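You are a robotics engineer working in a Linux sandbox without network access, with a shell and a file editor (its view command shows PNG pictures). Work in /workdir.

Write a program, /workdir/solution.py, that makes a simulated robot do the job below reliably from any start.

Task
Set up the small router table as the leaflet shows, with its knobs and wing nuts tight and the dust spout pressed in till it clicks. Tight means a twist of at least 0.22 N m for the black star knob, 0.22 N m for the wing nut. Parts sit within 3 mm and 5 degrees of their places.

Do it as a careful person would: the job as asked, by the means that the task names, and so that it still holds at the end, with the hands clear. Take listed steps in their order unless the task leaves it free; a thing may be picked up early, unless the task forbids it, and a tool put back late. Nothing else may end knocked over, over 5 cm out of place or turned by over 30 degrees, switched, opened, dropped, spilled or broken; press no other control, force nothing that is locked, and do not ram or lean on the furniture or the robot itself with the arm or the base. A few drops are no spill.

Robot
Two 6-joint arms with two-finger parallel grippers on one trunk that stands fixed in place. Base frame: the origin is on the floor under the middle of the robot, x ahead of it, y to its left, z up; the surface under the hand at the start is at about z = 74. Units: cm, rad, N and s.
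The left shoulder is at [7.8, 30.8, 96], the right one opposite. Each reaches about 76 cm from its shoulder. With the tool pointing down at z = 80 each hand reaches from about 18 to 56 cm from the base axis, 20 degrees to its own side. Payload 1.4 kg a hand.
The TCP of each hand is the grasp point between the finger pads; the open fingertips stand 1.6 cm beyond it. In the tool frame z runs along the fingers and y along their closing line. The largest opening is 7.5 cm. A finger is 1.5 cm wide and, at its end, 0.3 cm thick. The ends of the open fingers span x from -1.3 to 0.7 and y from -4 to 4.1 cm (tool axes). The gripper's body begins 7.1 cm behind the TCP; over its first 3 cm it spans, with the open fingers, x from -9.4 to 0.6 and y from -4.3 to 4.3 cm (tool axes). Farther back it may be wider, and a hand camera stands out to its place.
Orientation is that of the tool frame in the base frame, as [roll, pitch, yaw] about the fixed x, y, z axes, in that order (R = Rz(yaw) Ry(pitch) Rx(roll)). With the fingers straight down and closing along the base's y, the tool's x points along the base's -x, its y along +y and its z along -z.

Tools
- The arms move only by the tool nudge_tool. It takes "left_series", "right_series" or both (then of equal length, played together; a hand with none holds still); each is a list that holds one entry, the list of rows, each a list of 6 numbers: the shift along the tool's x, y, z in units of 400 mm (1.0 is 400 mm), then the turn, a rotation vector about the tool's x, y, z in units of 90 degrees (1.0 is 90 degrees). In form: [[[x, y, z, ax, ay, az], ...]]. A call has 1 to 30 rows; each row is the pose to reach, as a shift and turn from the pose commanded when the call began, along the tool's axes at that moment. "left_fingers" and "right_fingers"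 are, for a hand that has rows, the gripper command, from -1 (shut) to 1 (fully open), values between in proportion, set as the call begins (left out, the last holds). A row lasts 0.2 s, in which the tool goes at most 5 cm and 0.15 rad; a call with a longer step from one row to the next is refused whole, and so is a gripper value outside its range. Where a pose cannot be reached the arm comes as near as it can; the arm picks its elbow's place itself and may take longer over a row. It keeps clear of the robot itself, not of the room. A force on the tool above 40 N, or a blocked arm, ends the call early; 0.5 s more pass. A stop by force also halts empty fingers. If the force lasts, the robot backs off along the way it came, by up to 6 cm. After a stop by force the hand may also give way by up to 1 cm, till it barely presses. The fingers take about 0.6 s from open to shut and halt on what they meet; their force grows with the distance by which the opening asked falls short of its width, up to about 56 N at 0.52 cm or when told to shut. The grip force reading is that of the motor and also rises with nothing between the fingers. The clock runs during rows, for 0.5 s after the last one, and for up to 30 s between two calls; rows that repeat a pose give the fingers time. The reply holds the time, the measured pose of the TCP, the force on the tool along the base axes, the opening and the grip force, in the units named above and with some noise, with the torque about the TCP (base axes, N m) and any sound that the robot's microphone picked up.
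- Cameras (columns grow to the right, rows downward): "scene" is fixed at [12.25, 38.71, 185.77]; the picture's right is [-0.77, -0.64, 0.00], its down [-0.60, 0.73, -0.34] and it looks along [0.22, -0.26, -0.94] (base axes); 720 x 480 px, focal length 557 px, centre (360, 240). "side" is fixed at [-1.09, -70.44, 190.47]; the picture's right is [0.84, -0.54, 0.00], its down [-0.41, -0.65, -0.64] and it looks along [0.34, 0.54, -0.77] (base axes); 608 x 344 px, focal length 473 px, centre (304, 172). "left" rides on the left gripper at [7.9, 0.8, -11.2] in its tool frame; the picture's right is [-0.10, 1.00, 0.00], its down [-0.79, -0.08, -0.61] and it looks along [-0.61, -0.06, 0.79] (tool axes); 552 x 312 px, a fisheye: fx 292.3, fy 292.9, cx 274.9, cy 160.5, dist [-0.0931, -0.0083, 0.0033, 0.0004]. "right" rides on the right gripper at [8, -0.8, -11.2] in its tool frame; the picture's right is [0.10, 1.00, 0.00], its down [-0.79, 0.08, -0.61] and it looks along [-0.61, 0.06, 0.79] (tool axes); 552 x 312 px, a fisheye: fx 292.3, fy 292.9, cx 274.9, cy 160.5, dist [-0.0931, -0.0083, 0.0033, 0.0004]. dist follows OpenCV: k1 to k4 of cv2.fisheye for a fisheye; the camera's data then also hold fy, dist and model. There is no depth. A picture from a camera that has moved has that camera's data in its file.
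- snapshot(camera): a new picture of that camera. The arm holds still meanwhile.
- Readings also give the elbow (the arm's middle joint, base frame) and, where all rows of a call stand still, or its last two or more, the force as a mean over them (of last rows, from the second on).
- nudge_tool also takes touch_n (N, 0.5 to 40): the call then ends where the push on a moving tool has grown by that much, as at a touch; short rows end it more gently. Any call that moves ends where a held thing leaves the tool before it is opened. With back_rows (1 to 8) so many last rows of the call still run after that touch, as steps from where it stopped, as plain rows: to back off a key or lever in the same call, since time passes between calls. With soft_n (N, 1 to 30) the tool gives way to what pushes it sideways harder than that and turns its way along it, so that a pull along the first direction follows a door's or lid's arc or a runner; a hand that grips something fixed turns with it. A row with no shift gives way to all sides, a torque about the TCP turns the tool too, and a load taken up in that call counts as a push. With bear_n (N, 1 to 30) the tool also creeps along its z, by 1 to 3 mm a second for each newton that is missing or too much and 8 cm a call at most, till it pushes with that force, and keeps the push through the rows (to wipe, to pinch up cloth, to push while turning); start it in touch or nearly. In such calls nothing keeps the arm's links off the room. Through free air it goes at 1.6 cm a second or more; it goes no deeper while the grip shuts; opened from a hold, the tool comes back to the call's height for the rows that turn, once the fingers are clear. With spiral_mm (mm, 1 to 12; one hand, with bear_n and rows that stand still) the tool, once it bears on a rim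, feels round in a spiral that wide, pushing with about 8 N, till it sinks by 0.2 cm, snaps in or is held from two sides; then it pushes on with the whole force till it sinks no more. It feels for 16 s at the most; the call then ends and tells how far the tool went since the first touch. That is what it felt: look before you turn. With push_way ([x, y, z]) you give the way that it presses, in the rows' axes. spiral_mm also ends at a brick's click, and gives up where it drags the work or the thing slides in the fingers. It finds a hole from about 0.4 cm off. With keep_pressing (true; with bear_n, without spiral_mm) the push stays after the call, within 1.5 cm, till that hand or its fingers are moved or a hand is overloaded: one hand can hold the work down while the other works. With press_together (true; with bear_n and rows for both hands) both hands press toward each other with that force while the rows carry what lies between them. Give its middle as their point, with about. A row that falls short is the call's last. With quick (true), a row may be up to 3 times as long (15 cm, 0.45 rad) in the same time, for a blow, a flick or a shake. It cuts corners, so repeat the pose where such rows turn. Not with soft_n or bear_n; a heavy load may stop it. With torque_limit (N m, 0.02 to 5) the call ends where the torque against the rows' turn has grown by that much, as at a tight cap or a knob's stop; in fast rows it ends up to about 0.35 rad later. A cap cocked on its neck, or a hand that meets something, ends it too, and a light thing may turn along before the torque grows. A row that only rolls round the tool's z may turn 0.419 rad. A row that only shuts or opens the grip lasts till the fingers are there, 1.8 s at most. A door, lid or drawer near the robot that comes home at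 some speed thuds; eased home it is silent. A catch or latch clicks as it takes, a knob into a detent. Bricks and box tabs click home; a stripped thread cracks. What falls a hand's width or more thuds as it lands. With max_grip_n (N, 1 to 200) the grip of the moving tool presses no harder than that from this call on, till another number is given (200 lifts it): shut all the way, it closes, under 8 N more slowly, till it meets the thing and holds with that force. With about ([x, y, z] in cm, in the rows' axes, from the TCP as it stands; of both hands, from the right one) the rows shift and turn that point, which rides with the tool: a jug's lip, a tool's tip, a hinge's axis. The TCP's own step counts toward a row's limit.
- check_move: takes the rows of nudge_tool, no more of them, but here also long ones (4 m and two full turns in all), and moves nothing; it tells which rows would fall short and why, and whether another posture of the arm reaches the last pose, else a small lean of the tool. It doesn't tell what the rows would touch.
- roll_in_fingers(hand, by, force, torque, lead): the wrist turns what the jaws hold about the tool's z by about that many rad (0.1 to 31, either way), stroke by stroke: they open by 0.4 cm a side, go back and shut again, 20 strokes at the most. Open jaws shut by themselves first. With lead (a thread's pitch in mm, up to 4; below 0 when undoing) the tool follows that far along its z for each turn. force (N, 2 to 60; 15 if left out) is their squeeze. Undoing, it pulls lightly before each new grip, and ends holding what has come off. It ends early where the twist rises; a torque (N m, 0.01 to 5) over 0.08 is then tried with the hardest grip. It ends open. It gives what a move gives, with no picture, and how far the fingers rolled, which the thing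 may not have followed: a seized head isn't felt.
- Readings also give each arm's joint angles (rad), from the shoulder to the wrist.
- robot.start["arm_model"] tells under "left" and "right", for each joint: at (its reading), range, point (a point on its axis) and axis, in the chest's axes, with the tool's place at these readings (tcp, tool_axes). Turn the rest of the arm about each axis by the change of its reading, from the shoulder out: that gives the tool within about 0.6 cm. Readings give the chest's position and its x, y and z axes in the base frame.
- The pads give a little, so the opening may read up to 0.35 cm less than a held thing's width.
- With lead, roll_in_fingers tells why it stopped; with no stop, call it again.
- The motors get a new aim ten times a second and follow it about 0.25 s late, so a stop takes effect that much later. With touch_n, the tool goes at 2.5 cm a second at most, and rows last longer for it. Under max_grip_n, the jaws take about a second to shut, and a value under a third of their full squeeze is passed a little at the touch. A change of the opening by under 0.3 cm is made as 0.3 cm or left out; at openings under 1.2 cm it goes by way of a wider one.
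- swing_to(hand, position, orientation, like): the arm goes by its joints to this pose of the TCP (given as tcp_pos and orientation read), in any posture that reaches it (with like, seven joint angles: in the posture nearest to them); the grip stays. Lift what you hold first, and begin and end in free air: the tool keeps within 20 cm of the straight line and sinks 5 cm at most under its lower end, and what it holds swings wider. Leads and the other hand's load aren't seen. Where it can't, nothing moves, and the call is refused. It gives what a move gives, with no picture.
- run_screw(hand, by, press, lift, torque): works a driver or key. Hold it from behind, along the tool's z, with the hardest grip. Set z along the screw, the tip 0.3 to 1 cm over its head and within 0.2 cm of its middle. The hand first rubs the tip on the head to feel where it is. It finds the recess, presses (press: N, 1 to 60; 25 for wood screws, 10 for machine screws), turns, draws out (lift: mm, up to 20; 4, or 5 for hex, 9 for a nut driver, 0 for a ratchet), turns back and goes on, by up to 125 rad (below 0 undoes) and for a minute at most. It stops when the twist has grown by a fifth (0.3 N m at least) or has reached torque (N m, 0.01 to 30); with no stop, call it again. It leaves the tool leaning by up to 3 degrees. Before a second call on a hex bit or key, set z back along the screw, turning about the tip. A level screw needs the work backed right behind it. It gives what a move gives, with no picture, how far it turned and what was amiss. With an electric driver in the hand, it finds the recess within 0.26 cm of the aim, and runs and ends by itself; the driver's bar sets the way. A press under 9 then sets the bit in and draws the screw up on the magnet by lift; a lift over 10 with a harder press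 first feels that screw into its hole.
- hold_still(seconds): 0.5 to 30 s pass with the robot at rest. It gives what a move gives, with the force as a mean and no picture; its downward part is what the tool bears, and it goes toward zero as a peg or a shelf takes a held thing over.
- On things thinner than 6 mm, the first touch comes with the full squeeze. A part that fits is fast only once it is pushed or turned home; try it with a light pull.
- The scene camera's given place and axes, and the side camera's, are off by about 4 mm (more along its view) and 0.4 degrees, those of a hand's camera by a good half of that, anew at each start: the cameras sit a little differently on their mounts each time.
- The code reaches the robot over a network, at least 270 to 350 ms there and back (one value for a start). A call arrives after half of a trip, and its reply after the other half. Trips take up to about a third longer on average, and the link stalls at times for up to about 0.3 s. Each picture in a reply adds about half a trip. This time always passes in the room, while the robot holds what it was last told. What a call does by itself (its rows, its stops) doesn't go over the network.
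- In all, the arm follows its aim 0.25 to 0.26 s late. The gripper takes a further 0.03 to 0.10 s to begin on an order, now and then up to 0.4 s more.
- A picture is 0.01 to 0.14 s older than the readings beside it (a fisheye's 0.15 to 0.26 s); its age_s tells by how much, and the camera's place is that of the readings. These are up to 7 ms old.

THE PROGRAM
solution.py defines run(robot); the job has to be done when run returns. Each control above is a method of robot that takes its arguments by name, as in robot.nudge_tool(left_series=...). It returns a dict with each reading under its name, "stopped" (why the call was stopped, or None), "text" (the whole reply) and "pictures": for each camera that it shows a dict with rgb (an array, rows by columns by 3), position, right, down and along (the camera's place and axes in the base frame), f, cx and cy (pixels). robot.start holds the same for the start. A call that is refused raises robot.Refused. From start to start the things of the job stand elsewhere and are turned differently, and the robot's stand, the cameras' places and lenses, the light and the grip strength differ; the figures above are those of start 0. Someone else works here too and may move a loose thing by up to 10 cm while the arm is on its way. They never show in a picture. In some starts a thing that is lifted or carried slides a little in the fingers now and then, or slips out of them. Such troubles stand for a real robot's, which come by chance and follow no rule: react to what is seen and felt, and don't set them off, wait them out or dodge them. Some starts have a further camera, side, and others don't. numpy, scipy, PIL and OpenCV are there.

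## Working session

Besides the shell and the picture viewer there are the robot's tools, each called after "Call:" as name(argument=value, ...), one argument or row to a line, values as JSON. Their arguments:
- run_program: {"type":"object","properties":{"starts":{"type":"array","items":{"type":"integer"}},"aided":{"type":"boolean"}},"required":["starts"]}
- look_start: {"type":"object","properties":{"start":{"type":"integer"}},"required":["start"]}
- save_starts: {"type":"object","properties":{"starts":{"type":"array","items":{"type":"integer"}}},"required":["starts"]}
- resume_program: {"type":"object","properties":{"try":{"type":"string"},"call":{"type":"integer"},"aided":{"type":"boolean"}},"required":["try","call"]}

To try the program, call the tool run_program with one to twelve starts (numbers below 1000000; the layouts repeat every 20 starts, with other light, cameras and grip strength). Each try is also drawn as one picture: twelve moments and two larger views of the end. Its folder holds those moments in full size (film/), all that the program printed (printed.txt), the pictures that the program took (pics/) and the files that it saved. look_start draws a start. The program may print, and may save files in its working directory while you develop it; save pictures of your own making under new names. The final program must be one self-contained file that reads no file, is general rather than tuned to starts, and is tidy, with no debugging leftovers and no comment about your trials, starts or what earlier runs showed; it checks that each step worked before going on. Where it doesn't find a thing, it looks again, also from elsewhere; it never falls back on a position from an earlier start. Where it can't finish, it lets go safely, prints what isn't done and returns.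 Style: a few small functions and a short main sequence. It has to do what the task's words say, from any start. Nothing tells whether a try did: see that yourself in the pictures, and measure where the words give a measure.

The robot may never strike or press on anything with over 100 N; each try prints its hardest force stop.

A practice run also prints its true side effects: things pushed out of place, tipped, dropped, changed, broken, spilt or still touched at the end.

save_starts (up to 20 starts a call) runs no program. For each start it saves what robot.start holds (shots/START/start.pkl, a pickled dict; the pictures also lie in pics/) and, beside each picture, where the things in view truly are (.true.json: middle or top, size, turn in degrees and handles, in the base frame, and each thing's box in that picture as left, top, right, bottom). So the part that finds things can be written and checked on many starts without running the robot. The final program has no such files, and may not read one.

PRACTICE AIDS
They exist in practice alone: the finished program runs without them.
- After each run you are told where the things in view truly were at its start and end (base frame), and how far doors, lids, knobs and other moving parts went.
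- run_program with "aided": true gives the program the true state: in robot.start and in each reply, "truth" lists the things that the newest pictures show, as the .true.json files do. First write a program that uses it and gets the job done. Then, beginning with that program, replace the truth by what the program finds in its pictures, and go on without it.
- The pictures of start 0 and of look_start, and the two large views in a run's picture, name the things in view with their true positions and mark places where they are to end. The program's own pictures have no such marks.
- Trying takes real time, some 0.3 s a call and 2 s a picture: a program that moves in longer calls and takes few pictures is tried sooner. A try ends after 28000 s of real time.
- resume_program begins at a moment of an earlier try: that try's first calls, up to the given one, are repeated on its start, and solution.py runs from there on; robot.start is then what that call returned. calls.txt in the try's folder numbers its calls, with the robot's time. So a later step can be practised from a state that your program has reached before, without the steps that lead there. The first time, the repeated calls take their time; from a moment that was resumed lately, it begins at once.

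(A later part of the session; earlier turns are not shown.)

View /workdir/view/m0.png

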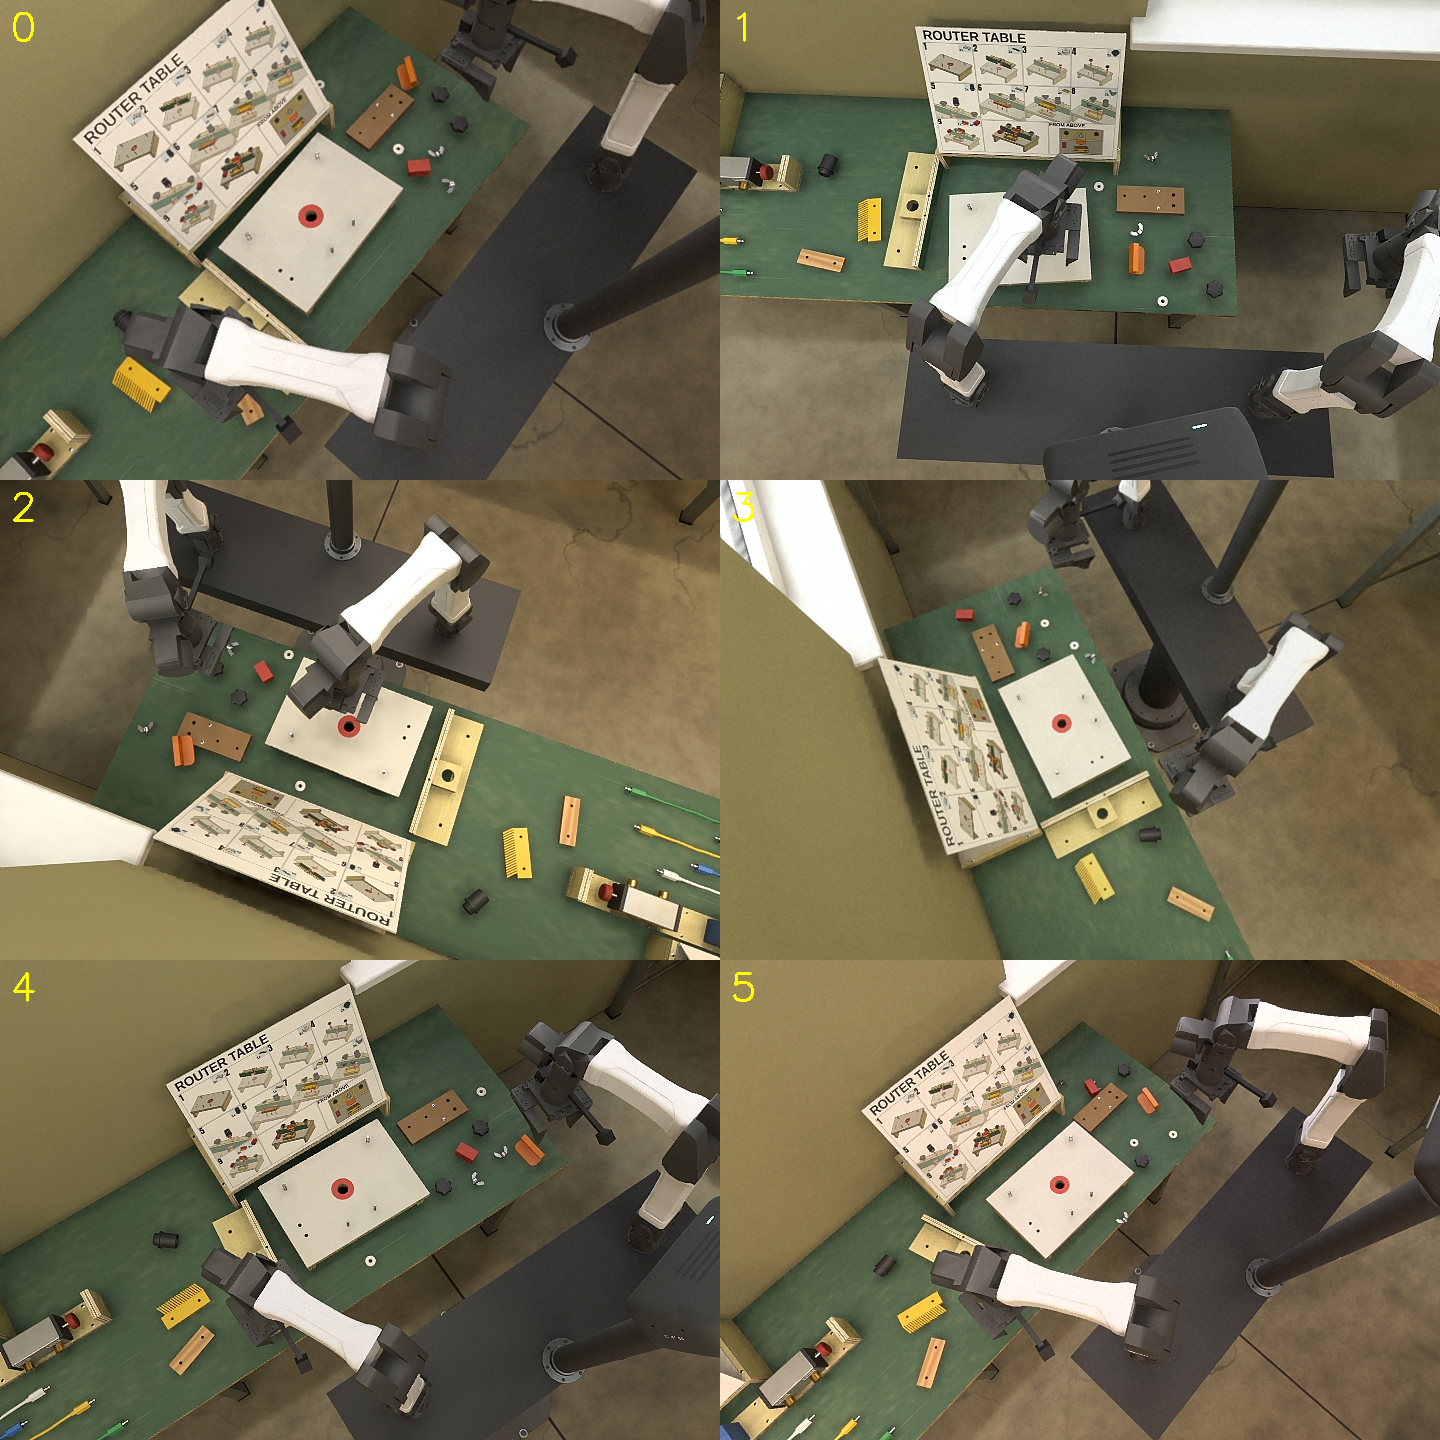

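View /workdir/view/m6.png

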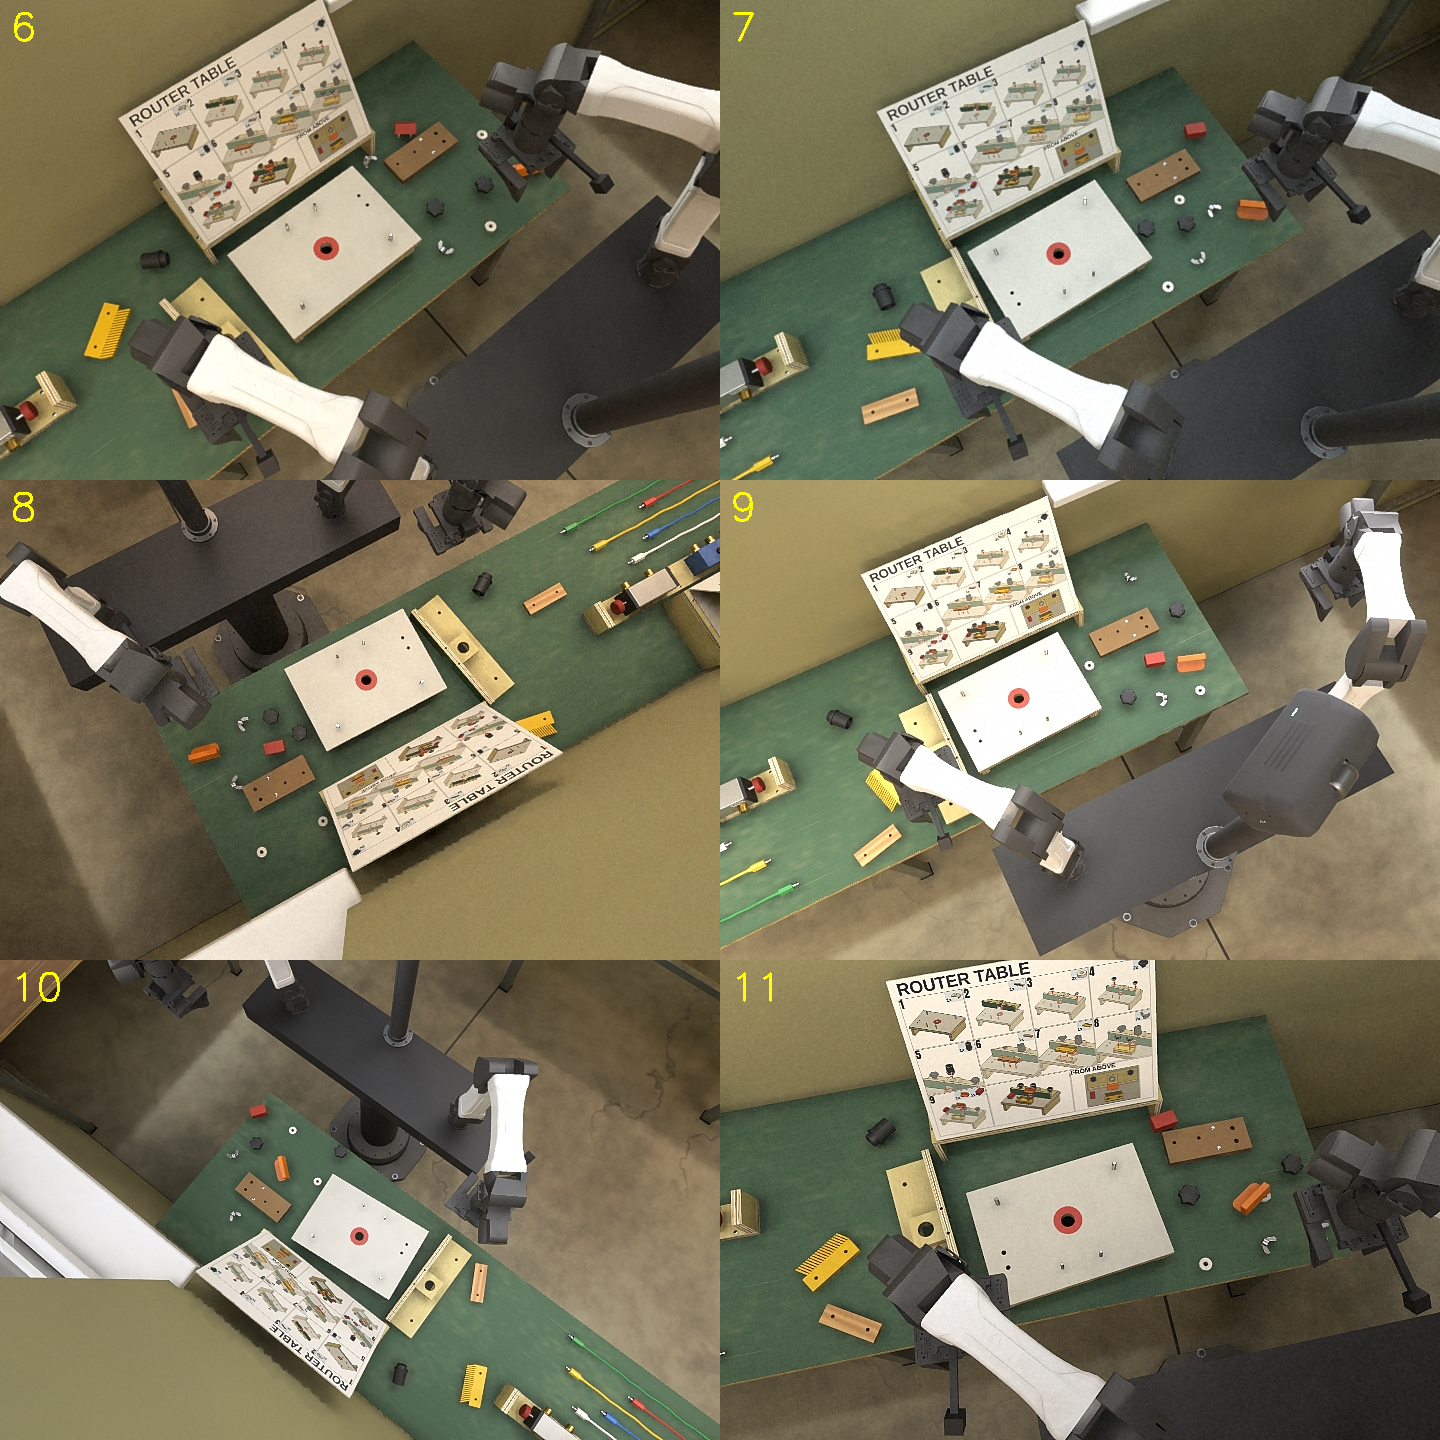

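View /workdir/view/m12.png

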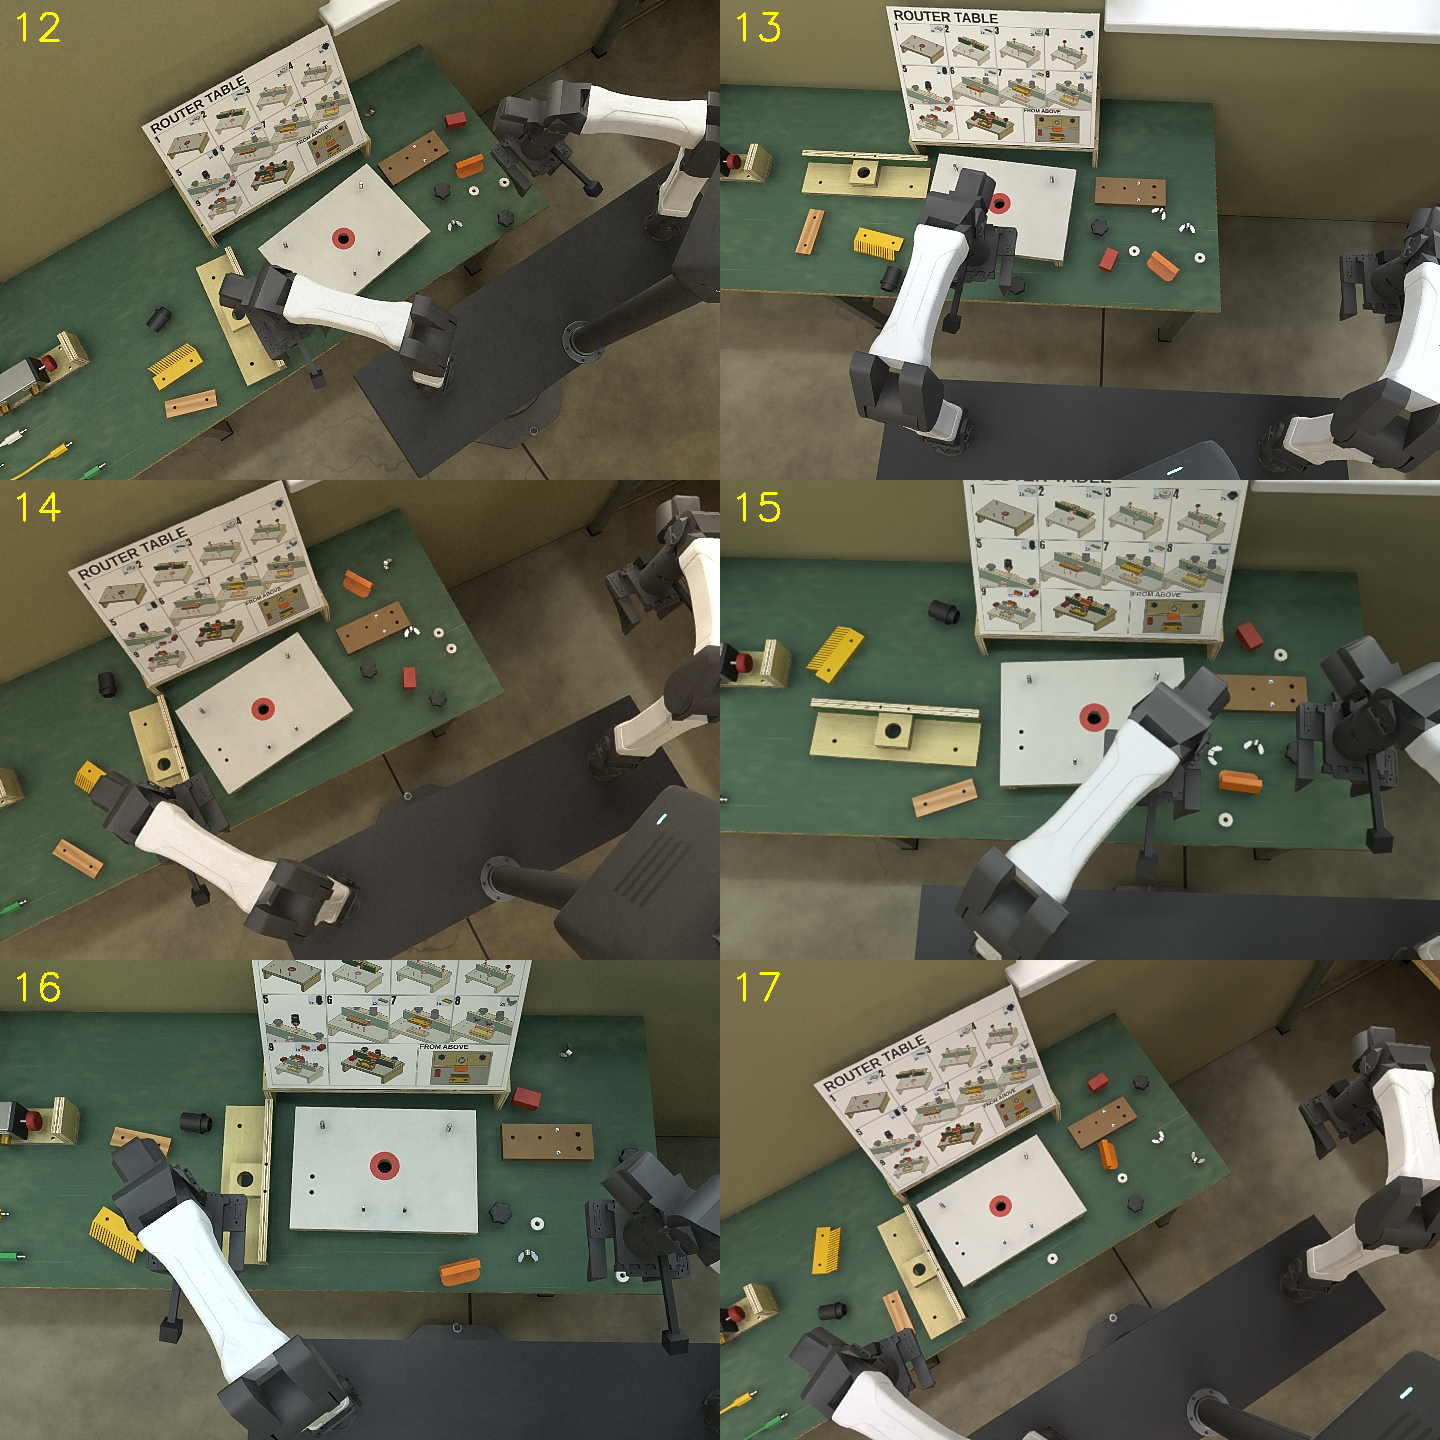

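```bash
cd /workdir; python3 - <<'E'
import json,glob,pickle
for i in [1,2,15,18]:
    for c in ['scene','side','left','right']:
        d=json.load(open(f'/workdir/shots/{i}/pics/000_{c}.true.json'))
        for t in d['things']:
            if 'leaflet' in t['name']: print(i,c,t)
names=set()
for f in glob.glob('/workdir/shots/*/pics/*.true.json'):
    d=json.load(open(f))
    for t in d['things']: names.add((t['name'],tuple(t.keys())))
    if set(d)!={'time_s','things'}: print(d.keys())
for n in names: print(n)
E
cat > solution.py <<'E'
import numpy as np, pickle
from scipy.spatial.transform import Rotation as Rot
def pose(r,h): return np.array(r[h+'_tcp_pos']), Rot.from_euler('xyz', r[h+'_orientation'])
def run(robot):
    r=robot.start
    print([m for m in dir(robot) if not m.startswith('_')])
    P,R=pose(r,'left')
    def go(p,Rn):
        nonlocal P,R
        d=R.inv().apply(p-P); w=(R.inv()*Rn).as_rotvec()
        n=int(max(np.ceil(np.linalg.norm(d)/3),np.ceil(np.linalg.norm(w)/0.12),1))
        rows=[list(d*k/n/40)+list(w*k/n/(np.pi/2)) for k in range(1,n+1)]
        r=robot.nudge_tool(left_series=[rows]); P,R=np.array(p,float),Rn
        print('cmd',p.round(2),Rn.as_euler('xyz').round(3)); print(r['text']); print(list(r), list(r['pictures']))
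        return r
    down=Rot.from_matrix(np.diag([-1.,1,-1]))
    Rv=Rot.from_euler('y',-22,degrees=True)*down
    for z,x in [(101,56),(94,52),(88,48)]:
        for y in [29,17,5]:
            go(np.array([x,y,z],float),Rv)
            s=robot.snapshot(camera='left')
    print(s['text'], list(s))
E
```

```text
1 scene {'name': 'router table leaflet', 'centre': [69.3, 22.0, 96.3], 'size': [42.0, 19.3, 26.5], 'yaw': -90.0, 'tilt': 0, 'foot_top_z': [83.0, 109.5], 'box': [195, 26, 406, 159]}
1 side {'name': 'router table leaflet', 'centre': [69.3, 22.0, 96.3], 'size': [42.0, 19.3, 26.5], 'yaw': -90.0, 'tilt': 0, 'foot_top_z': [83.0, 109.5], 'box': [370, 70, 524, 272]}
1 left {'name': 'router table leaflet', 'centre': [69.3, 22.0, 96.3], 'size': [42.0, 19.3, 26.5], 'yaw': -90.0, 'tilt': 0, 'foot_top_z': [83.0, 109.5], 'box': [217, 198, 491, 385]}
1 right {'name': 'router table leaflet', 'centre': [69.3, 22.0, 96.3], 'size': [42.0, 19.3, 26.5], 'yaw': -90.0, 'tilt': 0, 'foot_top_z': [83.0, 109.5], 'box': [393, 217, 561, 397]}
2 scene {'name': 'router table leaflet', 'centre': [64.3, 17.0, 96.3], 'size': [42.0, 19.3, 26.5], 'yaw': -90.0, 'tilt': 0, 'foot_top_z': [83.0, 109.5], 'box': [153, 292, 411, 454]}
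2 side {'name': 'router table leaflet', 'centre': [64.3, 17.0, 96.3], 'size': [42.0, 19.3, 26.5], 'yaw': -90.0, 'tilt': 0, 'foot_top_z': [83.0, 109.5], 'box': [159, 3, 284, 162]}
2 left {'name': 'router table leaflet', 'centre': [64.3, 17.0, 96.3], 'size': [42.0, 19.3, 26.5], 'yaw': -90.0, 'tilt': 0, 'foot_top_z': [83.0, 109.5], 'box': [152, 199, 476, 385]}
2 right {'name': 'router table leaflet', 'centre': [64.3, 17.0, 96.3], 'size': [42.0, 19.3, 26.5], 'yaw': -90.0, 'tilt': 0, 'foot_top_z': [83.0, 109.5], 'box': [298, 198, 537, 407]}
15 scene {'name': 'router table leaflet', 'centre': [69.3, 17.0, 96.3], 'size': [42.0, 19.3, 26.5], 'yaw': -90.0, 'tilt': 0, 'foot_top_z': [83.0, 109.5], 'box': [243, 0, 528, 160]}
15 side {'name': 'router table leaflet', 'centre': [69.3, 17.0, 96.3], 'size': [42.0, 19.3, 26.5], 'yaw': -90.0, 'tilt': 0, 'foot_top_z': [83.0, 109.5], 'box': [183, 23, 317, 175]}
15 left {'name': 'router table leaflet', 'centre': [69.3, 17.0, 96.3], 'size': [42.0, 19.3, 26.5], 'yaw': -90.0, 'tilt': 0, 'foot_top_z': [83.0, 109.5], 'box': [220, 228, 489, 399]}
15 right {'name': 'router table leaflet', 'centre': [69.3, 17.0, 96.3], 'size': [42.0, 19.3, 26.5], 'yaw': -90.0, 'tilt': 0, 'foot_top_z': [83.0, 109.5], 'box': [302, 205, 523, 391]}
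18 scene {'name': 'router table leaflet', 'centre': [64.3, 22.0, 96.3], 'size': [42.0, 19.3, 26.5], 'yaw': -90.0, 'tilt': 0, 'foot_top_z': [83.0, 109.5], 'box': [248, 0, 490, 134]}
18 side {'name': 'router table leaflet', 'centre': [64.3, 22.0, 96.3], 'size': [42.0, 19.3, 26.5], 'yaw': -90.0, 'tilt': 0, 'foot_top_z': [83.0, 109.5], 'box': [330, 81, 488, 248]}
18 left {'name': 'router table leaflet', 'centre': [64.3, 22.0, 96.3], 'size': [42.0, 19.3, 26.5], 'yaw': -90.0, 'tilt': 0, 'foot_top_z': [83.0, 109.5], 'box': [176, 194, 479, 382]}
18 right {'name': 'router table leaflet', 'centre': [64.3, 22.0, 96.3], 'size': [42.0, 19.3, 26.5], 'yaw': -90.0, 'tilt': 0, 'foot_top_z': [83.0, 109.5], 'box': [278, 205, 502, 394]}
('wing nut', ('name', 'centre', 'size', 'yaw', 'tilt', 'foot_top_z', 'box'))
('black dust spout', ('name', 'centre', 'size', 'yaw', 'tilt', 'foot_top_z', 'box'))
('yellow featherboard', ('name', 'centre', 'size', 'yaw', 'tilt', 'foot_top_z'))
('small router table', ('name', 'centre', 'size', 'yaw', 'tilt', 'foot_top_z', 'box'))
('wooden riser', ('name', 'centre', 'size', 'yaw', 'tilt', 'foot_top_z'))
('thick white washer', ('name', 'centre', 'size', 'yaw', 'tilt', 'foot_top_z'))
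('router table leaflet', ('name', 'centre', 'size', 'yaw', 'tilt', 'foot_top_z', 'box'))
('wooden riser', ('name', 'centre', 'size', 'yaw', 'tilt', 'foot_top_z', 'box'))
('yellow featherboard', ('name', 'centre', 'size', 'yaw', 'tilt', 'foot_top_z', 'box'))
('black star knob', ('name', 'centre', 'size', 'yaw', 'tilt', 'foot_top_z'))
('router fence', ('name', 'centre', 'size', 'yaw', 'tilt', 'foot_top_z', 'box'))
('thick white washer', ('name', 'centre', 'size', 'yaw', 'tilt', 'foot_top_z', 'box'))
('orange bit guard', ('name', 'centre', 'size', 'yaw', 'tilt', 'foot_top_z', 'box'))
('black star knob', ('name', 'centre', 'size', 'yaw', 'tilt', 'foot_top_z', 'box'))
('red stop block', ('name', 'centre', 'size', 'yaw', 'tilt', 'foot_top_z'))
('orange bit guard', ('name', 'centre', 'size', 'yaw', 'tilt', 'foot_top_z'))
('wing nut', ('name', 'centre', 'size', 'yaw', 'tilt', 'foot_top_z'))
('red stop block', ('name', 'centre', 'size', 'yaw', 'tilt', 'foot_top_z', 'box'))
('black dust spout', ('name', 'centre', 'size', 'yaw', 'tilt', 'foot_top_z'))
```

```bash
cd /workdir; cat > solution.py <<'E'
import numpy as np, pickle
from scipy.spatial.transform import Rotation as Rot
def pose(r,h): return np.array(r[h+'_tcp_pos']), Rot.from_euler('xyz', r[h+'_orientation'])
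def run(robot):
    r=robot.start
    print([m for m in dir(robot) if not m.startswith('_')])
    P,R=pose(r,'left')
    def go(p,Rn):
        nonlocal P,R
        d=R.inv().apply(p-P); w=(R.inv()*Rn).as_rotvec()
        n=int(max(np.ceil(np.linalg.norm(d)/3),np.ceil(np.linalg.norm(w)/0.12),1))
        rows=[list(d*k/n/40)+list(w*k/n/(np.pi/2)) for k in range(1,n+1)]
        r=robot.nudge_tool(left_series=[rows]); P,R=np.array(p,float),Rn
        print('cmd',p.round(2),Rn.as_euler('xyz').round(3)); print(r['text']); print(list(r), list(r['pictures']))
        return r
    down=Rot.from_matrix(np.diag([-1.,1,-1]))
    Rv=Rot.from_euler('y',-30,degrees=True)*down
    c=np.array([64.3,17,96.3]); n=np.array([-.81,0,.59]); u=np.array([.59,0,.81])
    ys=[15.5,5.2,-5.2,-15.5]
    for s_ in [9,0,-8]:
        for y in ys:
            go(c+u*s_+n*4.5+np.array([0,y,0]),Rv)
            s=robot.snapshot(camera='left')
        ys=ys[::-1]
    print(s['text'], list(s))
E
```

```text
(no output)
```

Call:
run_program(
  starts=[2],
  aided=true,
)

```text
start 2: the program ran to its end; ended at 24 s after 24 calls; force stops 0; side effects: none; picture: runs/002_start2/film.png
truly, at the start (base frame, cm): small router table middle [35.3, 16.8, 79.6], turned -92.0 degrees; router fence middle [37.6, 41.8, 76.4], turned 1.0 degrees; orange bit guard middle [53.3, -17.9, 76.1], turned -151.0 degrees; red stop block middle [29.1, -7.9, 75.8], turned -37.0 degrees; wooden riser middle [37.4, 71.4, 74.6], turned -172.0 degrees; yellow featherboard middle [48.4, 62.0, 74.6], turned -158.0 degrees; thick white washer middle [51.4, 10.4, 74.4], turned -52.0 degrees; thick white washer middle [22.3, -4.4, 74.4], turned -9.0 degrees; black dust spout middle [61.8, 56.2, 75.9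], turned 148.0 degrees; black star knob middle [37.0, -11.2, 75.3], turned -117.0 degrees; wing nut middle [51.4, -29.5, 74.7], turned -52.0 degrees; black star knob middle [32.0, -19.6, 75.3], turned 45.0 degrees; wing nut middle [25.6, -18.3, 74.7], turned 177.0 degrees; router table leaflet middle [64.3, 17.0, 96.3], turned -90.0 degrees
truly, at the end (base frame, cm): small router table middle [35.3, 16.8, 79.6], turned -92.0 degrees; router fence middle [37.6, 41.8, 76.4], turned 1.0 degrees; orange bit guard middle [53.3, -17.9, 76.1], turned -151.0 degrees; red stop block middle [29.1, -7.9, 75.8], turned -37.0 degrees; wooden riser middle [37.4, 71.4, 74.6], turned -172.0 degrees; yellow featherboard middle [48.4, 62.0, 74.6], turned -158.0 degrees; thick white washer middle [51.4, 10.4, 74.4], turned -52.0 degrees; thick white washer middle [22.3, -4.4, 74.4], turned -9.0 degrees; black dust spout middle [61.8, 56.2, 75.9], turned 148.0 degrees; black star knob middle [37.0, -11.2, 75.3], turned -117.0 degrees; wing nut middle [51.4, -29.5, 74.7], turned -52.0 degrees; black star knob middle [32.0, -19.6, 75.3], turned 45.0 degrees; wing nut middle [25.6, -18.3, 74.7], turned 177.0 degrees; router table leaflet middle [64.3, 17.0, 96.3], turned -90.0 degrees
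  92.48] [3.142 0.524 3.142]
time_s: 21.3
left_tcp_pos: [37.36, 27.89, 91.56]
left_orientation: [-3.129, 0.302, 3.109]
left_wrist_force: [2.8, 0.5, -0.4]
left_moment: [-0.02, 0.01, -0.04]
left_width: 7.49
left_gripper_force: 0.0
left_joint angles: [0.061, 0.08, 0.0, 1.991, 0.768, 1.566, 0.026]
left_elbow: [10.11, 29.71, 122.29]
right_tcp_pos: [30.83, -13.12, 101.31]
right_orientation: [3.14, 0.014, -3.124]
right_wrist_force: [0.1, -1.1, 0.1]
right_moment: [-0.01, 0.0, 0.04]
right_width: 7.49
right_gripper_force: 0.0
right_joint angles: [0.527, 0.25, 0.0, 1.408, 1.47, 1.576, 0.511]
right_elbow: [13.42, -25.69, 121.6]
left joints allow a turn about the tool's z of: [2.269, -2.094]
chest position: [0.01, 0.0, 96.0]
chest axes: [[1.0, 0.0, 0.0], [0.0, 1.0, 0.0], [0.0, 0.0, 1.0]]
['stopped', 'text', 'time_s', 'left_tcp_pos', 'left_orientation', 'left_wrist_force', 'left_moment', 'left_width', 'left_gripper_force', 'left_joint angles', 'left_elbow', 'right_tcp_pos', 'right_orientation', 'right_wrist_force', 'right_moment', 'right_width', 'right_gripper_force', 'right_joint angles', 'right_elbow', "left joints allow a turn about the tool's z of", 'chest position', 'chest axes', 'truth', 'pictures'] []
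cmd [55.93  1.5  92.48] [3.142 0.524 3.142]
time_s: 23.3
left_tcp_pos: [36.91, 17.74, 91.8]
left_orientation: [-3.128, 0.328, 3.112]
left_wrist_force: [-2.6, 1.4, -1.6]
left_moment: [-0.02, -0.06, -0.04]
left_width: 7.49
left_gripper_force: 0.0
left_joint angles: [0.384, 0.124, 0.0, 1.934, 0.768, 1.669, 0.335]
left_elbow: [10.9, 28.01, 122.19]
right_tcp_pos: [30.84, -13.12, 101.31]
right_orientation: [3.14, 0.014, -3.124]
right_wrist_force: [0.4, 0.2, 0.1]
right_moment: [0.03, -0.04, 0.02]
right_width: 7.49
right_gripper_force: 0.0
right_joint angles: [0.527, 0.25, 0.0, 1.408, 1.47, 1.576, 0.511]
right_elbow: [13.42, -25.69, 121.6]
left joints allow a turn about the tool's z of: [2.443, -1.745]
chest position: [0.01, 0.0, 96.0]
chest axes: [[1.0, 0.0, 0.0], [0.0, 1.0, 0.0], [0.0, 0.0, 1.0]]
['stopped', 'text', 'time_s', 'left_tcp_pos', 'left_orientation', 'left_wrist_force', 'left_moment', 'left_width', 'left_gripper_force', 'left_joint angles', 'left_elbow', 'right_tcp_pos', 'right_orientation', 'right_wrist_force', 'right_moment', 'right_width', 'right_gripper_force', 'right_joint angles', 'right_elbow', "left joints allow a turn about the tool's z of", 'chest position', 'chest axes', 'truth', 'pictures'] []
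taken ['stopped', 'text', 'taken', 'truth', 'pictures']
```

```bash
cd /workdir; ls -R runs | head -80; cat runs/002_start2/calls.txt | cut -c1-250; grep -E "^cmd|left_tcp|left_ori|stop|reach|short|\['" runs/002_start2/printed.txt | cut -c1-300 | grep -v "'text'"; head -30 runs/002_start2/printed.txt
```

```text
runs:
002_start2

runs/002_start2:
calls.txt
film
film.png
pics
printed.txt
solution.py

runs/002_start2/film:
00_0s.png
01_0s.png
02_6s.png
03_6s.png
04_11s.png
05_11s.png
06_17s.png
07_17s.png
08_23s.png
09_23s.png
10_24s.png
11_24s.png

runs/002_start2/pics:
000_left.json
000_left.png
000_right.json
000_right.png
000_scene.json
000_scene.png
000_side.json
000_side.png
002_left.json
002_left.png
004_left.json
004_left.png
007_left.json
007_left.png
009_left.json
009_left.png
011_left.json
011_left.png
014_left.json
014_left.png
016_left.json
016_left.png
018_left.json
018_left.png
021_left.json
021_left.png
023_left.json
023_left.png
025_left.json
025_left.png
028_left.json
028_left.png
1 2.6 s nudge_tool
2 2.9 s snapshot
3 4.2 s nudge_tool
4 4.5 s snapshot
5 5.8 s nudge_tool
6 6.1 s snapshot
7 7.3 s nudge_tool
8 7.5 s snapshot
9 9.3 s nudge_tool
10 9.6 s snapshot
11 11.3 s nudge_tool
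12 11.6 s snapshot
13 13.3 s nudge_tool
14 13.6 s snapshot
15 15.4 s nudge_tool
16 15.7 s snapshot
17 17.2 s nudge_tool
18 17.5 s snapshot
19 19.2 s nudge_tool
20 19.5 s snapshot
21 21.3 s nudge_tool
22 21.6 s snapshot
23 23.3 s nudge_tool
24 23.6 s snapshot
['Refused', 'start']
cmd [ 65.96  32.5  106.24] [3.142 0.524 3.142]
left_tcp_pos: [50.97, 24.93, 104.58]
left_orientation: [-3.13, 0.356, -3.135]
left hand out of reach, approached as far as the arm can: row 9 (row 9: joint 4 at its end (1 is at the shoulder); short by 3.1 cm and 0.035 rad)
cmd [ 65.96  22.2  106.24] [3.142 0.524 3.142]
left_tcp_pos: [50.92, 21.57, 104.75]
left_orientation: [-3.12, 0.372, 3.124]
left hand out of reach, approached as far as the arm can: row 2 (row 2: joint 4 at its end (1 is at the shoulder); short by 1.7 cm and 0.0 rad)
cmd [ 65.96  11.8  106.24] [3.142 0.524 3.142]
left_tcp_pos: [50.44, 18.99, 104.64]
left_orientation: [-3.123, 0.374, 3.12]
left hand out of reach, approached as far as the arm can: row 2 (row 2: joint 4 at its end (1 is at the shoulder); short by 2.6 cm and 0.0 rad)
cmd [ 65.96   1.5  106.24] [3.142 0.524 3.142]
left_tcp_pos: [50.82, 17.3, 104.32]
left_orientation: [-3.117, 0.387, 3.122]
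left hand out of reach, approached as far as the arm can: row 1 (row 1: joint 4 at its end (1 is at the shoulder); short by 0.9 cm and 0.0 rad)
cmd [60.65  1.5  98.96] [3.142 0.524 3.142]
left_tcp_pos: [42.51, 18.0, 96.3]
left_orientation: [3.129, 0.259, 3.121]
cmd [60.65 11.8  98.96] [3.142 0.524 3.142]
left_tcp_pos: [43.32, 28.01, 96.68]
left_orientation: [3.126, 0.297, -3.123]
cmd [60.65 22.2  98.96] [3.142 0.524 3.142]
left_tcp_pos: [42.73, 38.4, 96.88]
left_orientation: [3.133, 0.309, -3.121]
cmd [60.65 32.5  98.96] [3.142 0.524 3.142]
left_tcp_pos: [43.36, 48.78, 97.55]
left_orientation: [3.119, 0.344, -3.128]
cmd [55.93 32.5  92.48] [3.142 0.524 3.142]
left_tcp_pos: [36.86, 48.34, 91.14]
left_orientation: [-3.121, 0.272, -3.124]
cmd [55.93 22.2  92.48] [3.142 0.524 3.142]
left_tcp_pos: [37.32, 38.26, 91.51]
left_orientation: [-3.121, 0.306, 3.114]
cmd [55.93 11.8  92.48] [3.142 0.524 3.142]
left_tcp_pos: [37.36, 27.89, 91.56]
left_orientation: [-3.129, 0.302, 3.109]
cmd [55.93  1.5  92.48] [3.142 0.524 3.142]
left_tcp_pos: [36.91, 17.74, 91.8]
left_orientation: [-3.128, 0.328, 3.112]
['Refused', 'start']
cmd [ 65.96  32.5  106.24] [3.142 0.524 3.142]
time_s: 2.6
left_tcp_pos: [50.97, 24.93, 104.58]
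left_orientation: [-3.13, 0.356, -3.135]
left_wrist_force: [-5.8, -0.3, -4.4]
left_moment: [-0.05, -0.12, 0.04]
left_width: 7.49
left_gripper_force: 0.1
left_joint angles: [0.112, 0.702, 0.0, 0.592, 1.492, 1.599, 0.112]
left_elbow: [24.89, 27.9, 116.22]
left hand out of reach, approached as far as the arm can: row 9 (row 9: joint 4 at its end (1 is at the shoulder); short by 3.1 cm and 0.035 rad)
right_tcp_pos: [30.84, -13.12, 101.31]
right_orientation: [3.14, 0.014, -3.124]
right_wrist_force: [-0.5, 0.0, 0.5]
right_moment: [-0.02, 0.0, -0.03]
right_width: 7.49
right_gripper_force: 0.1
right_joint angles: [0.527, 0.25, 0.0, 1.408, 1.47, 1.576, 0.511]
right_elbow: [13.42, -25.69, 121.6]
left joints allow a turn about the tool's z of: [2.094, -1.92]
chest position: [0.01, 0.0, 96.0]
chest axes: [[1.0, 0.0, 0.0], [0.0, 1.0, 0.0], [0.0, 0.0, 1.0]]
['stopped', 'text', 'time_s', 'left_tcp_pos', 'left_orientation', 'left_wrist_force', 'left_moment', 'left_width', 'left_gripper_force', 'left_joint angles', 'left_elbow', 'left hand out of reach, approached as far as the arm can', 'right_tcp_pos', 'right_orientation', 'right_wrist_force', 'right_moment', 'right_width', 'right_gripper_force', 'right_joint angles', 'right_elbow', "left joints allow a turn about the tool's z of", 'chest position', 'chest axes', 'truth', 'pictures'] []
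cmd [ 65.96  22.2  106.24] [3.142 0.524 3.142]
time_s: 4.2
left_tcp_pos: [50.92, 21.57, 104.75]
left_orientation: [-3.12, 0.372, 3.124]
left_wrist_force: [-1.7, 0.6, -0.7]
left_moment: [-0.06, -0.1, -0.06]
```

```bash
cd /workdir; python3 -c "
import cv2, numpy as np
ims=[cv2.imread(f'runs/002_start2/pics/{i:03d}_left.png') for i in (2,9,11,14,25,28)]
cv2.imwrite('view/a.png',np.vstack([np.hstack(ims[k:k+2]) for k in (0,2,4)]))
"
```

```text
(no output)
```

View /workdir/view/a.png

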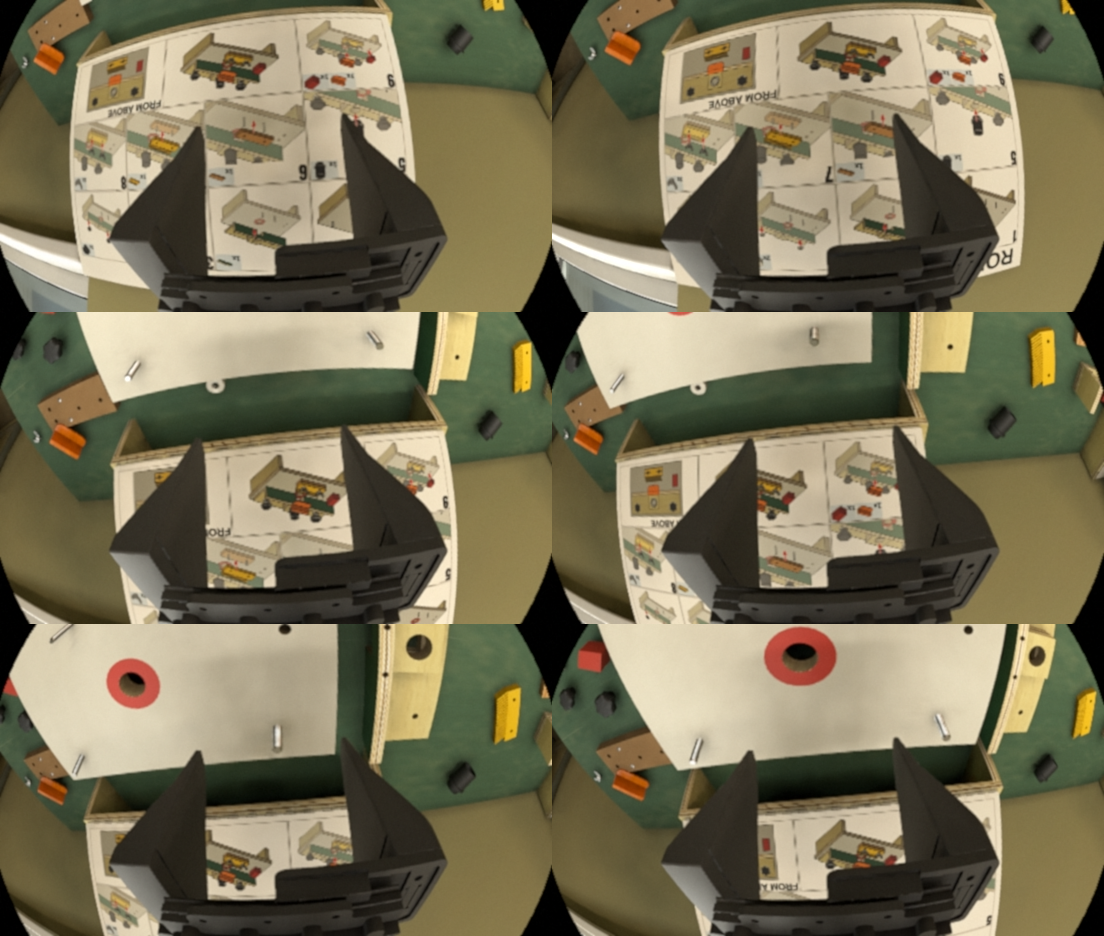

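View /workdir/runs/002_start2/film.png

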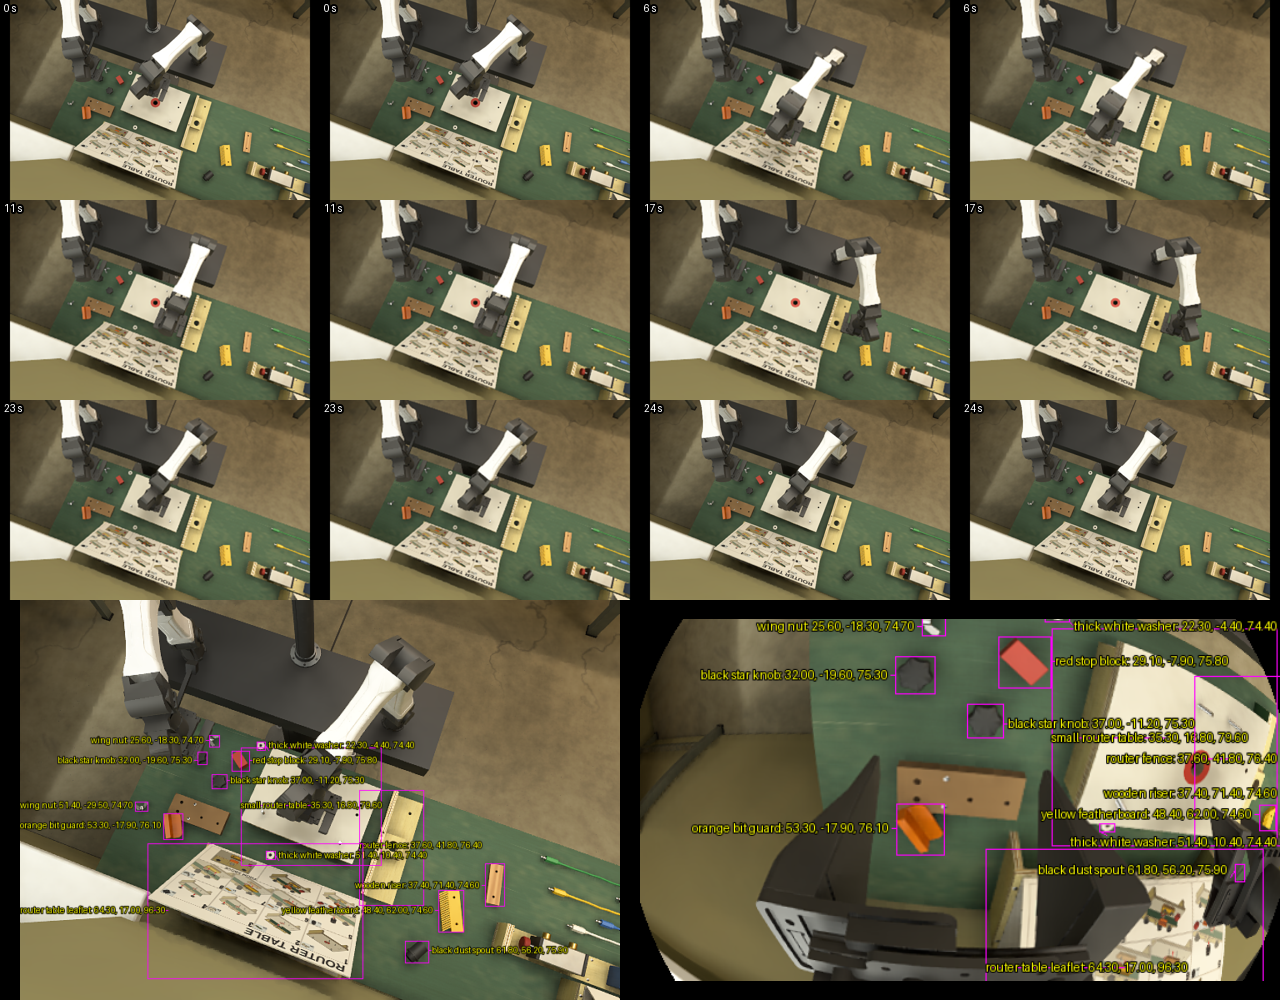

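```bash
cd /workdir; cat > kin.py <<'E'
import numpy as np
from scipy.spatial.transform import Rotation as Rot
def rv(v): return Rot.from_rotvec(v).as_matrix()
def Rz(a): return rv([0,0,a])
def Ry(a): return rv([0,a,0])
def Rx(a): return rv([a,0,0])
DOWN=np.diag([-1.,1,-1])
J=[0,1,3,4,5,6]
class Kin:
    def __init__(s,start,h):
        m=start['arm_model'][h]; c=np.array(start['chest position'])
        s.at=np.array(m['at'])[J]; s.rng=np.array(m['range'])[J]
        s.pt=np.array(m['point'])[J]+c; s.ax=np.array(m['axis'])[J]; s.ax/=np.linalg.norm(s.ax,axis=1)[:,None]
        s.tcp=np.array(m['tcp'])+c; s.R0=Rot.from_matrix(np.array(m['tool_axes']).T).as_matrix()
    def fk(s,q,full=False):
        R=np.eye(3); t=np.zeros(3); P=[];A=[]
        for i in range(6):
            p=R@s.pt[i]+t; a=R@s.ax[i]; P.append(p);A.append(a)
            M=rv(a*(q[i]-s.at[i])); R=M@R; t=M@(t-p)+p
        p=R@s.tcp+t
        if full: return p,R@s.R0,np.array(P),np.array(A)
        return p,R@s.R0
    def ik(s,p,R,q=None,margin=0.04):
        q=np.array(s.at if q is None else q,float)
        for it in range(60):
            p0,R0,P,A=s.fk(q,True)
            e=np.r_[p-p0,20*Rot.from_matrix(R@R0.T).as_rotvec()]
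            if np.linalg.norm(e)<0.01: break
            Jm=np.vstack([np.cross(A,p0-P).T,20*A.T])
            dq=np.linalg.solve(Jm.T@Jm+0.5*np.eye(6),Jm.T@e)
            dq*=min(1,0.4/np.abs(dq).max())
            q=np.clip(q+dq,s.rng[:,0]+margin,s.rng[:,1]-margin)
        return q,np.linalg.norm(e)
E
python3 - <<'E'
import pickle,numpy as np
from kin import *
np.set_printoptions(precision=3,suppress=True,linewidth=150)
s=pickle.load(open('shots/2/start.pkl','rb'))
for h in ('left','right'):
    k=Kin(s,h)
    q=np.array([0,0,np.pi/2,np.pi/2,np.pi/2,0])
    p,R,P,A=k.fk(q,True); print(h,p,R,P,A,k.rng,sep='\n')
k=Kin(s,'left')
print(k.fk(np.array([0.112, 0.702,  0.592, 1.492, 1.599, 0.112])), Rot.from_matrix(k.fk(np.array([0.112, 0.702,  0.592, 1.492, 1.599, 0.112]))[1]).as_euler('xyz'))
c=np.array([64.3,17,96.3]); n=np.array([-.81,0,.59]); u=np.array([.59,0,.81])
for tilt in (30,45,60,75):
  for s_ in (12,8,0,-8):
    print(tilt,s_,[round(k.ik(c+u*s_+n*3.5+[0,y,0],Ry(-np.radians(tilt))@DOWN)[1],2) for y in (15,5,-5,-15)])
E
```

```text
left
[ 28.106  29.997 104.365]
[[-1. -0. -0.]
 [-0.  1.  0.]
 [ 0.  0. -1.]]
[[  6.01   30.     91.91 ]
 [  8.009  29.992  96.   ]
 [  8.012  30.004 122.399]
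 [ 32.51   30.    128.395]
 [ 36.463  30.002 121.001]
 [ 32.506  30.003 117.464]]
[[ 0.  0. -1.]
 [-0.  1.  0.]
 [-0.  1.  0.]
 [-0.  1.  0.]
 [ 1.  0. -0.]
 [ 0. -0.  1.]]
[[-2.583  3.019]
 [-1.536  2.059]
 [ 0.035  3.054]
 [-1.536  1.536]
 [ 0.035  3.107]
 [-2.059  2.059]]
right
[ 28.106 -29.998 104.363]
[[-1.  0. -0.]
 [ 0.  1.  0.]
 [ 0.  0. -1.]]
[[  6.01  -30.     91.91 ]
 [  8.013 -29.998  96.   ]
 [  8.012 -29.999 122.402]
 [ 32.511 -29.996 128.393]
 [ 36.458 -30.003 121.   ]
 [ 32.51  -30.006 117.462]]
[[ 0.  0.  1.]
 [ 0.  1.  0.]
 [ 0.  1. -0.]
 [ 0.  1. -0.]
 [-1.  0.  0.]
 [-0.  0. -1.]]
[[-2.583  3.019]
 [-1.536  2.059]
 [ 0.035  3.054]
 [-1.536  1.536]
 [ 0.035  3.107]
 [-2.059  2.059]]
(array([ 50.966,  24.919, 104.561]), array([[-0.937, -0.003,  0.349],
       [-0.007,  1.   , -0.011],
       [-0.349, -0.013, -0.937]])) [-3.128  0.356 -3.134]
30 12 [np.float64(10.32), np.float64(10.72), np.float64(12.41), np.float64(15.29)]
30 8 [np.float64(7.03), np.float64(7.45), np.float64(9.24), np.float64(12.26)]
30 0 [np.float64(0.19), np.float64(0.94), np.float64(3.06), np.float64(6.44)]
30 -8 [np.float64(0.0), np.float64(0.0), np.float64(0.0), np.float64(0.8)]
45 12 [np.float64(4.75), np.float64(5.17), np.float64(6.99), np.float64(10.08)]
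45 8 [np.float64(1.46), np.float64(1.92), np.float64(3.86), np.float64(7.12)]
45 0 [np.float64(0.0), np.float64(0.0), np.float64(0.0), np.float64(1.42)]
45 -8 [np.float64(0.0), np.float64(0.0), np.float64(0.01), np.float64(0.0)]
60 12 [np.float64(0.0), np.float64(0.01), np.float64(1.66), np.float64(4.97)]
60 8 [np.float64(0.0), np.float64(0.0), np.float64(0.0), np.float64(2.06)]
60 0 [np.float64(0.0), np.float64(0.0), np.float64(0.0), np.float64(0.0)]
60 -8 [np.float64(0.0), np.float64(0.0), np.float64(0.0), np.float64(0.0)]
75 12 [np.float64(0.0), np.float64(0.0), np.float64(0.0), np.float64(0.01)]
75 8 [np.float64(0.0), np.float64(0.0), np.float64(0.0), np.float64(0.0)]
75 0 [np.float64(0.01), np.float64(0.01), np.float64(0.0), np.float64(0.0)]
75 -8 [np.float64(0.0), np.float64(0.0), np.float64(0.0), np.float64(0.0)]
```

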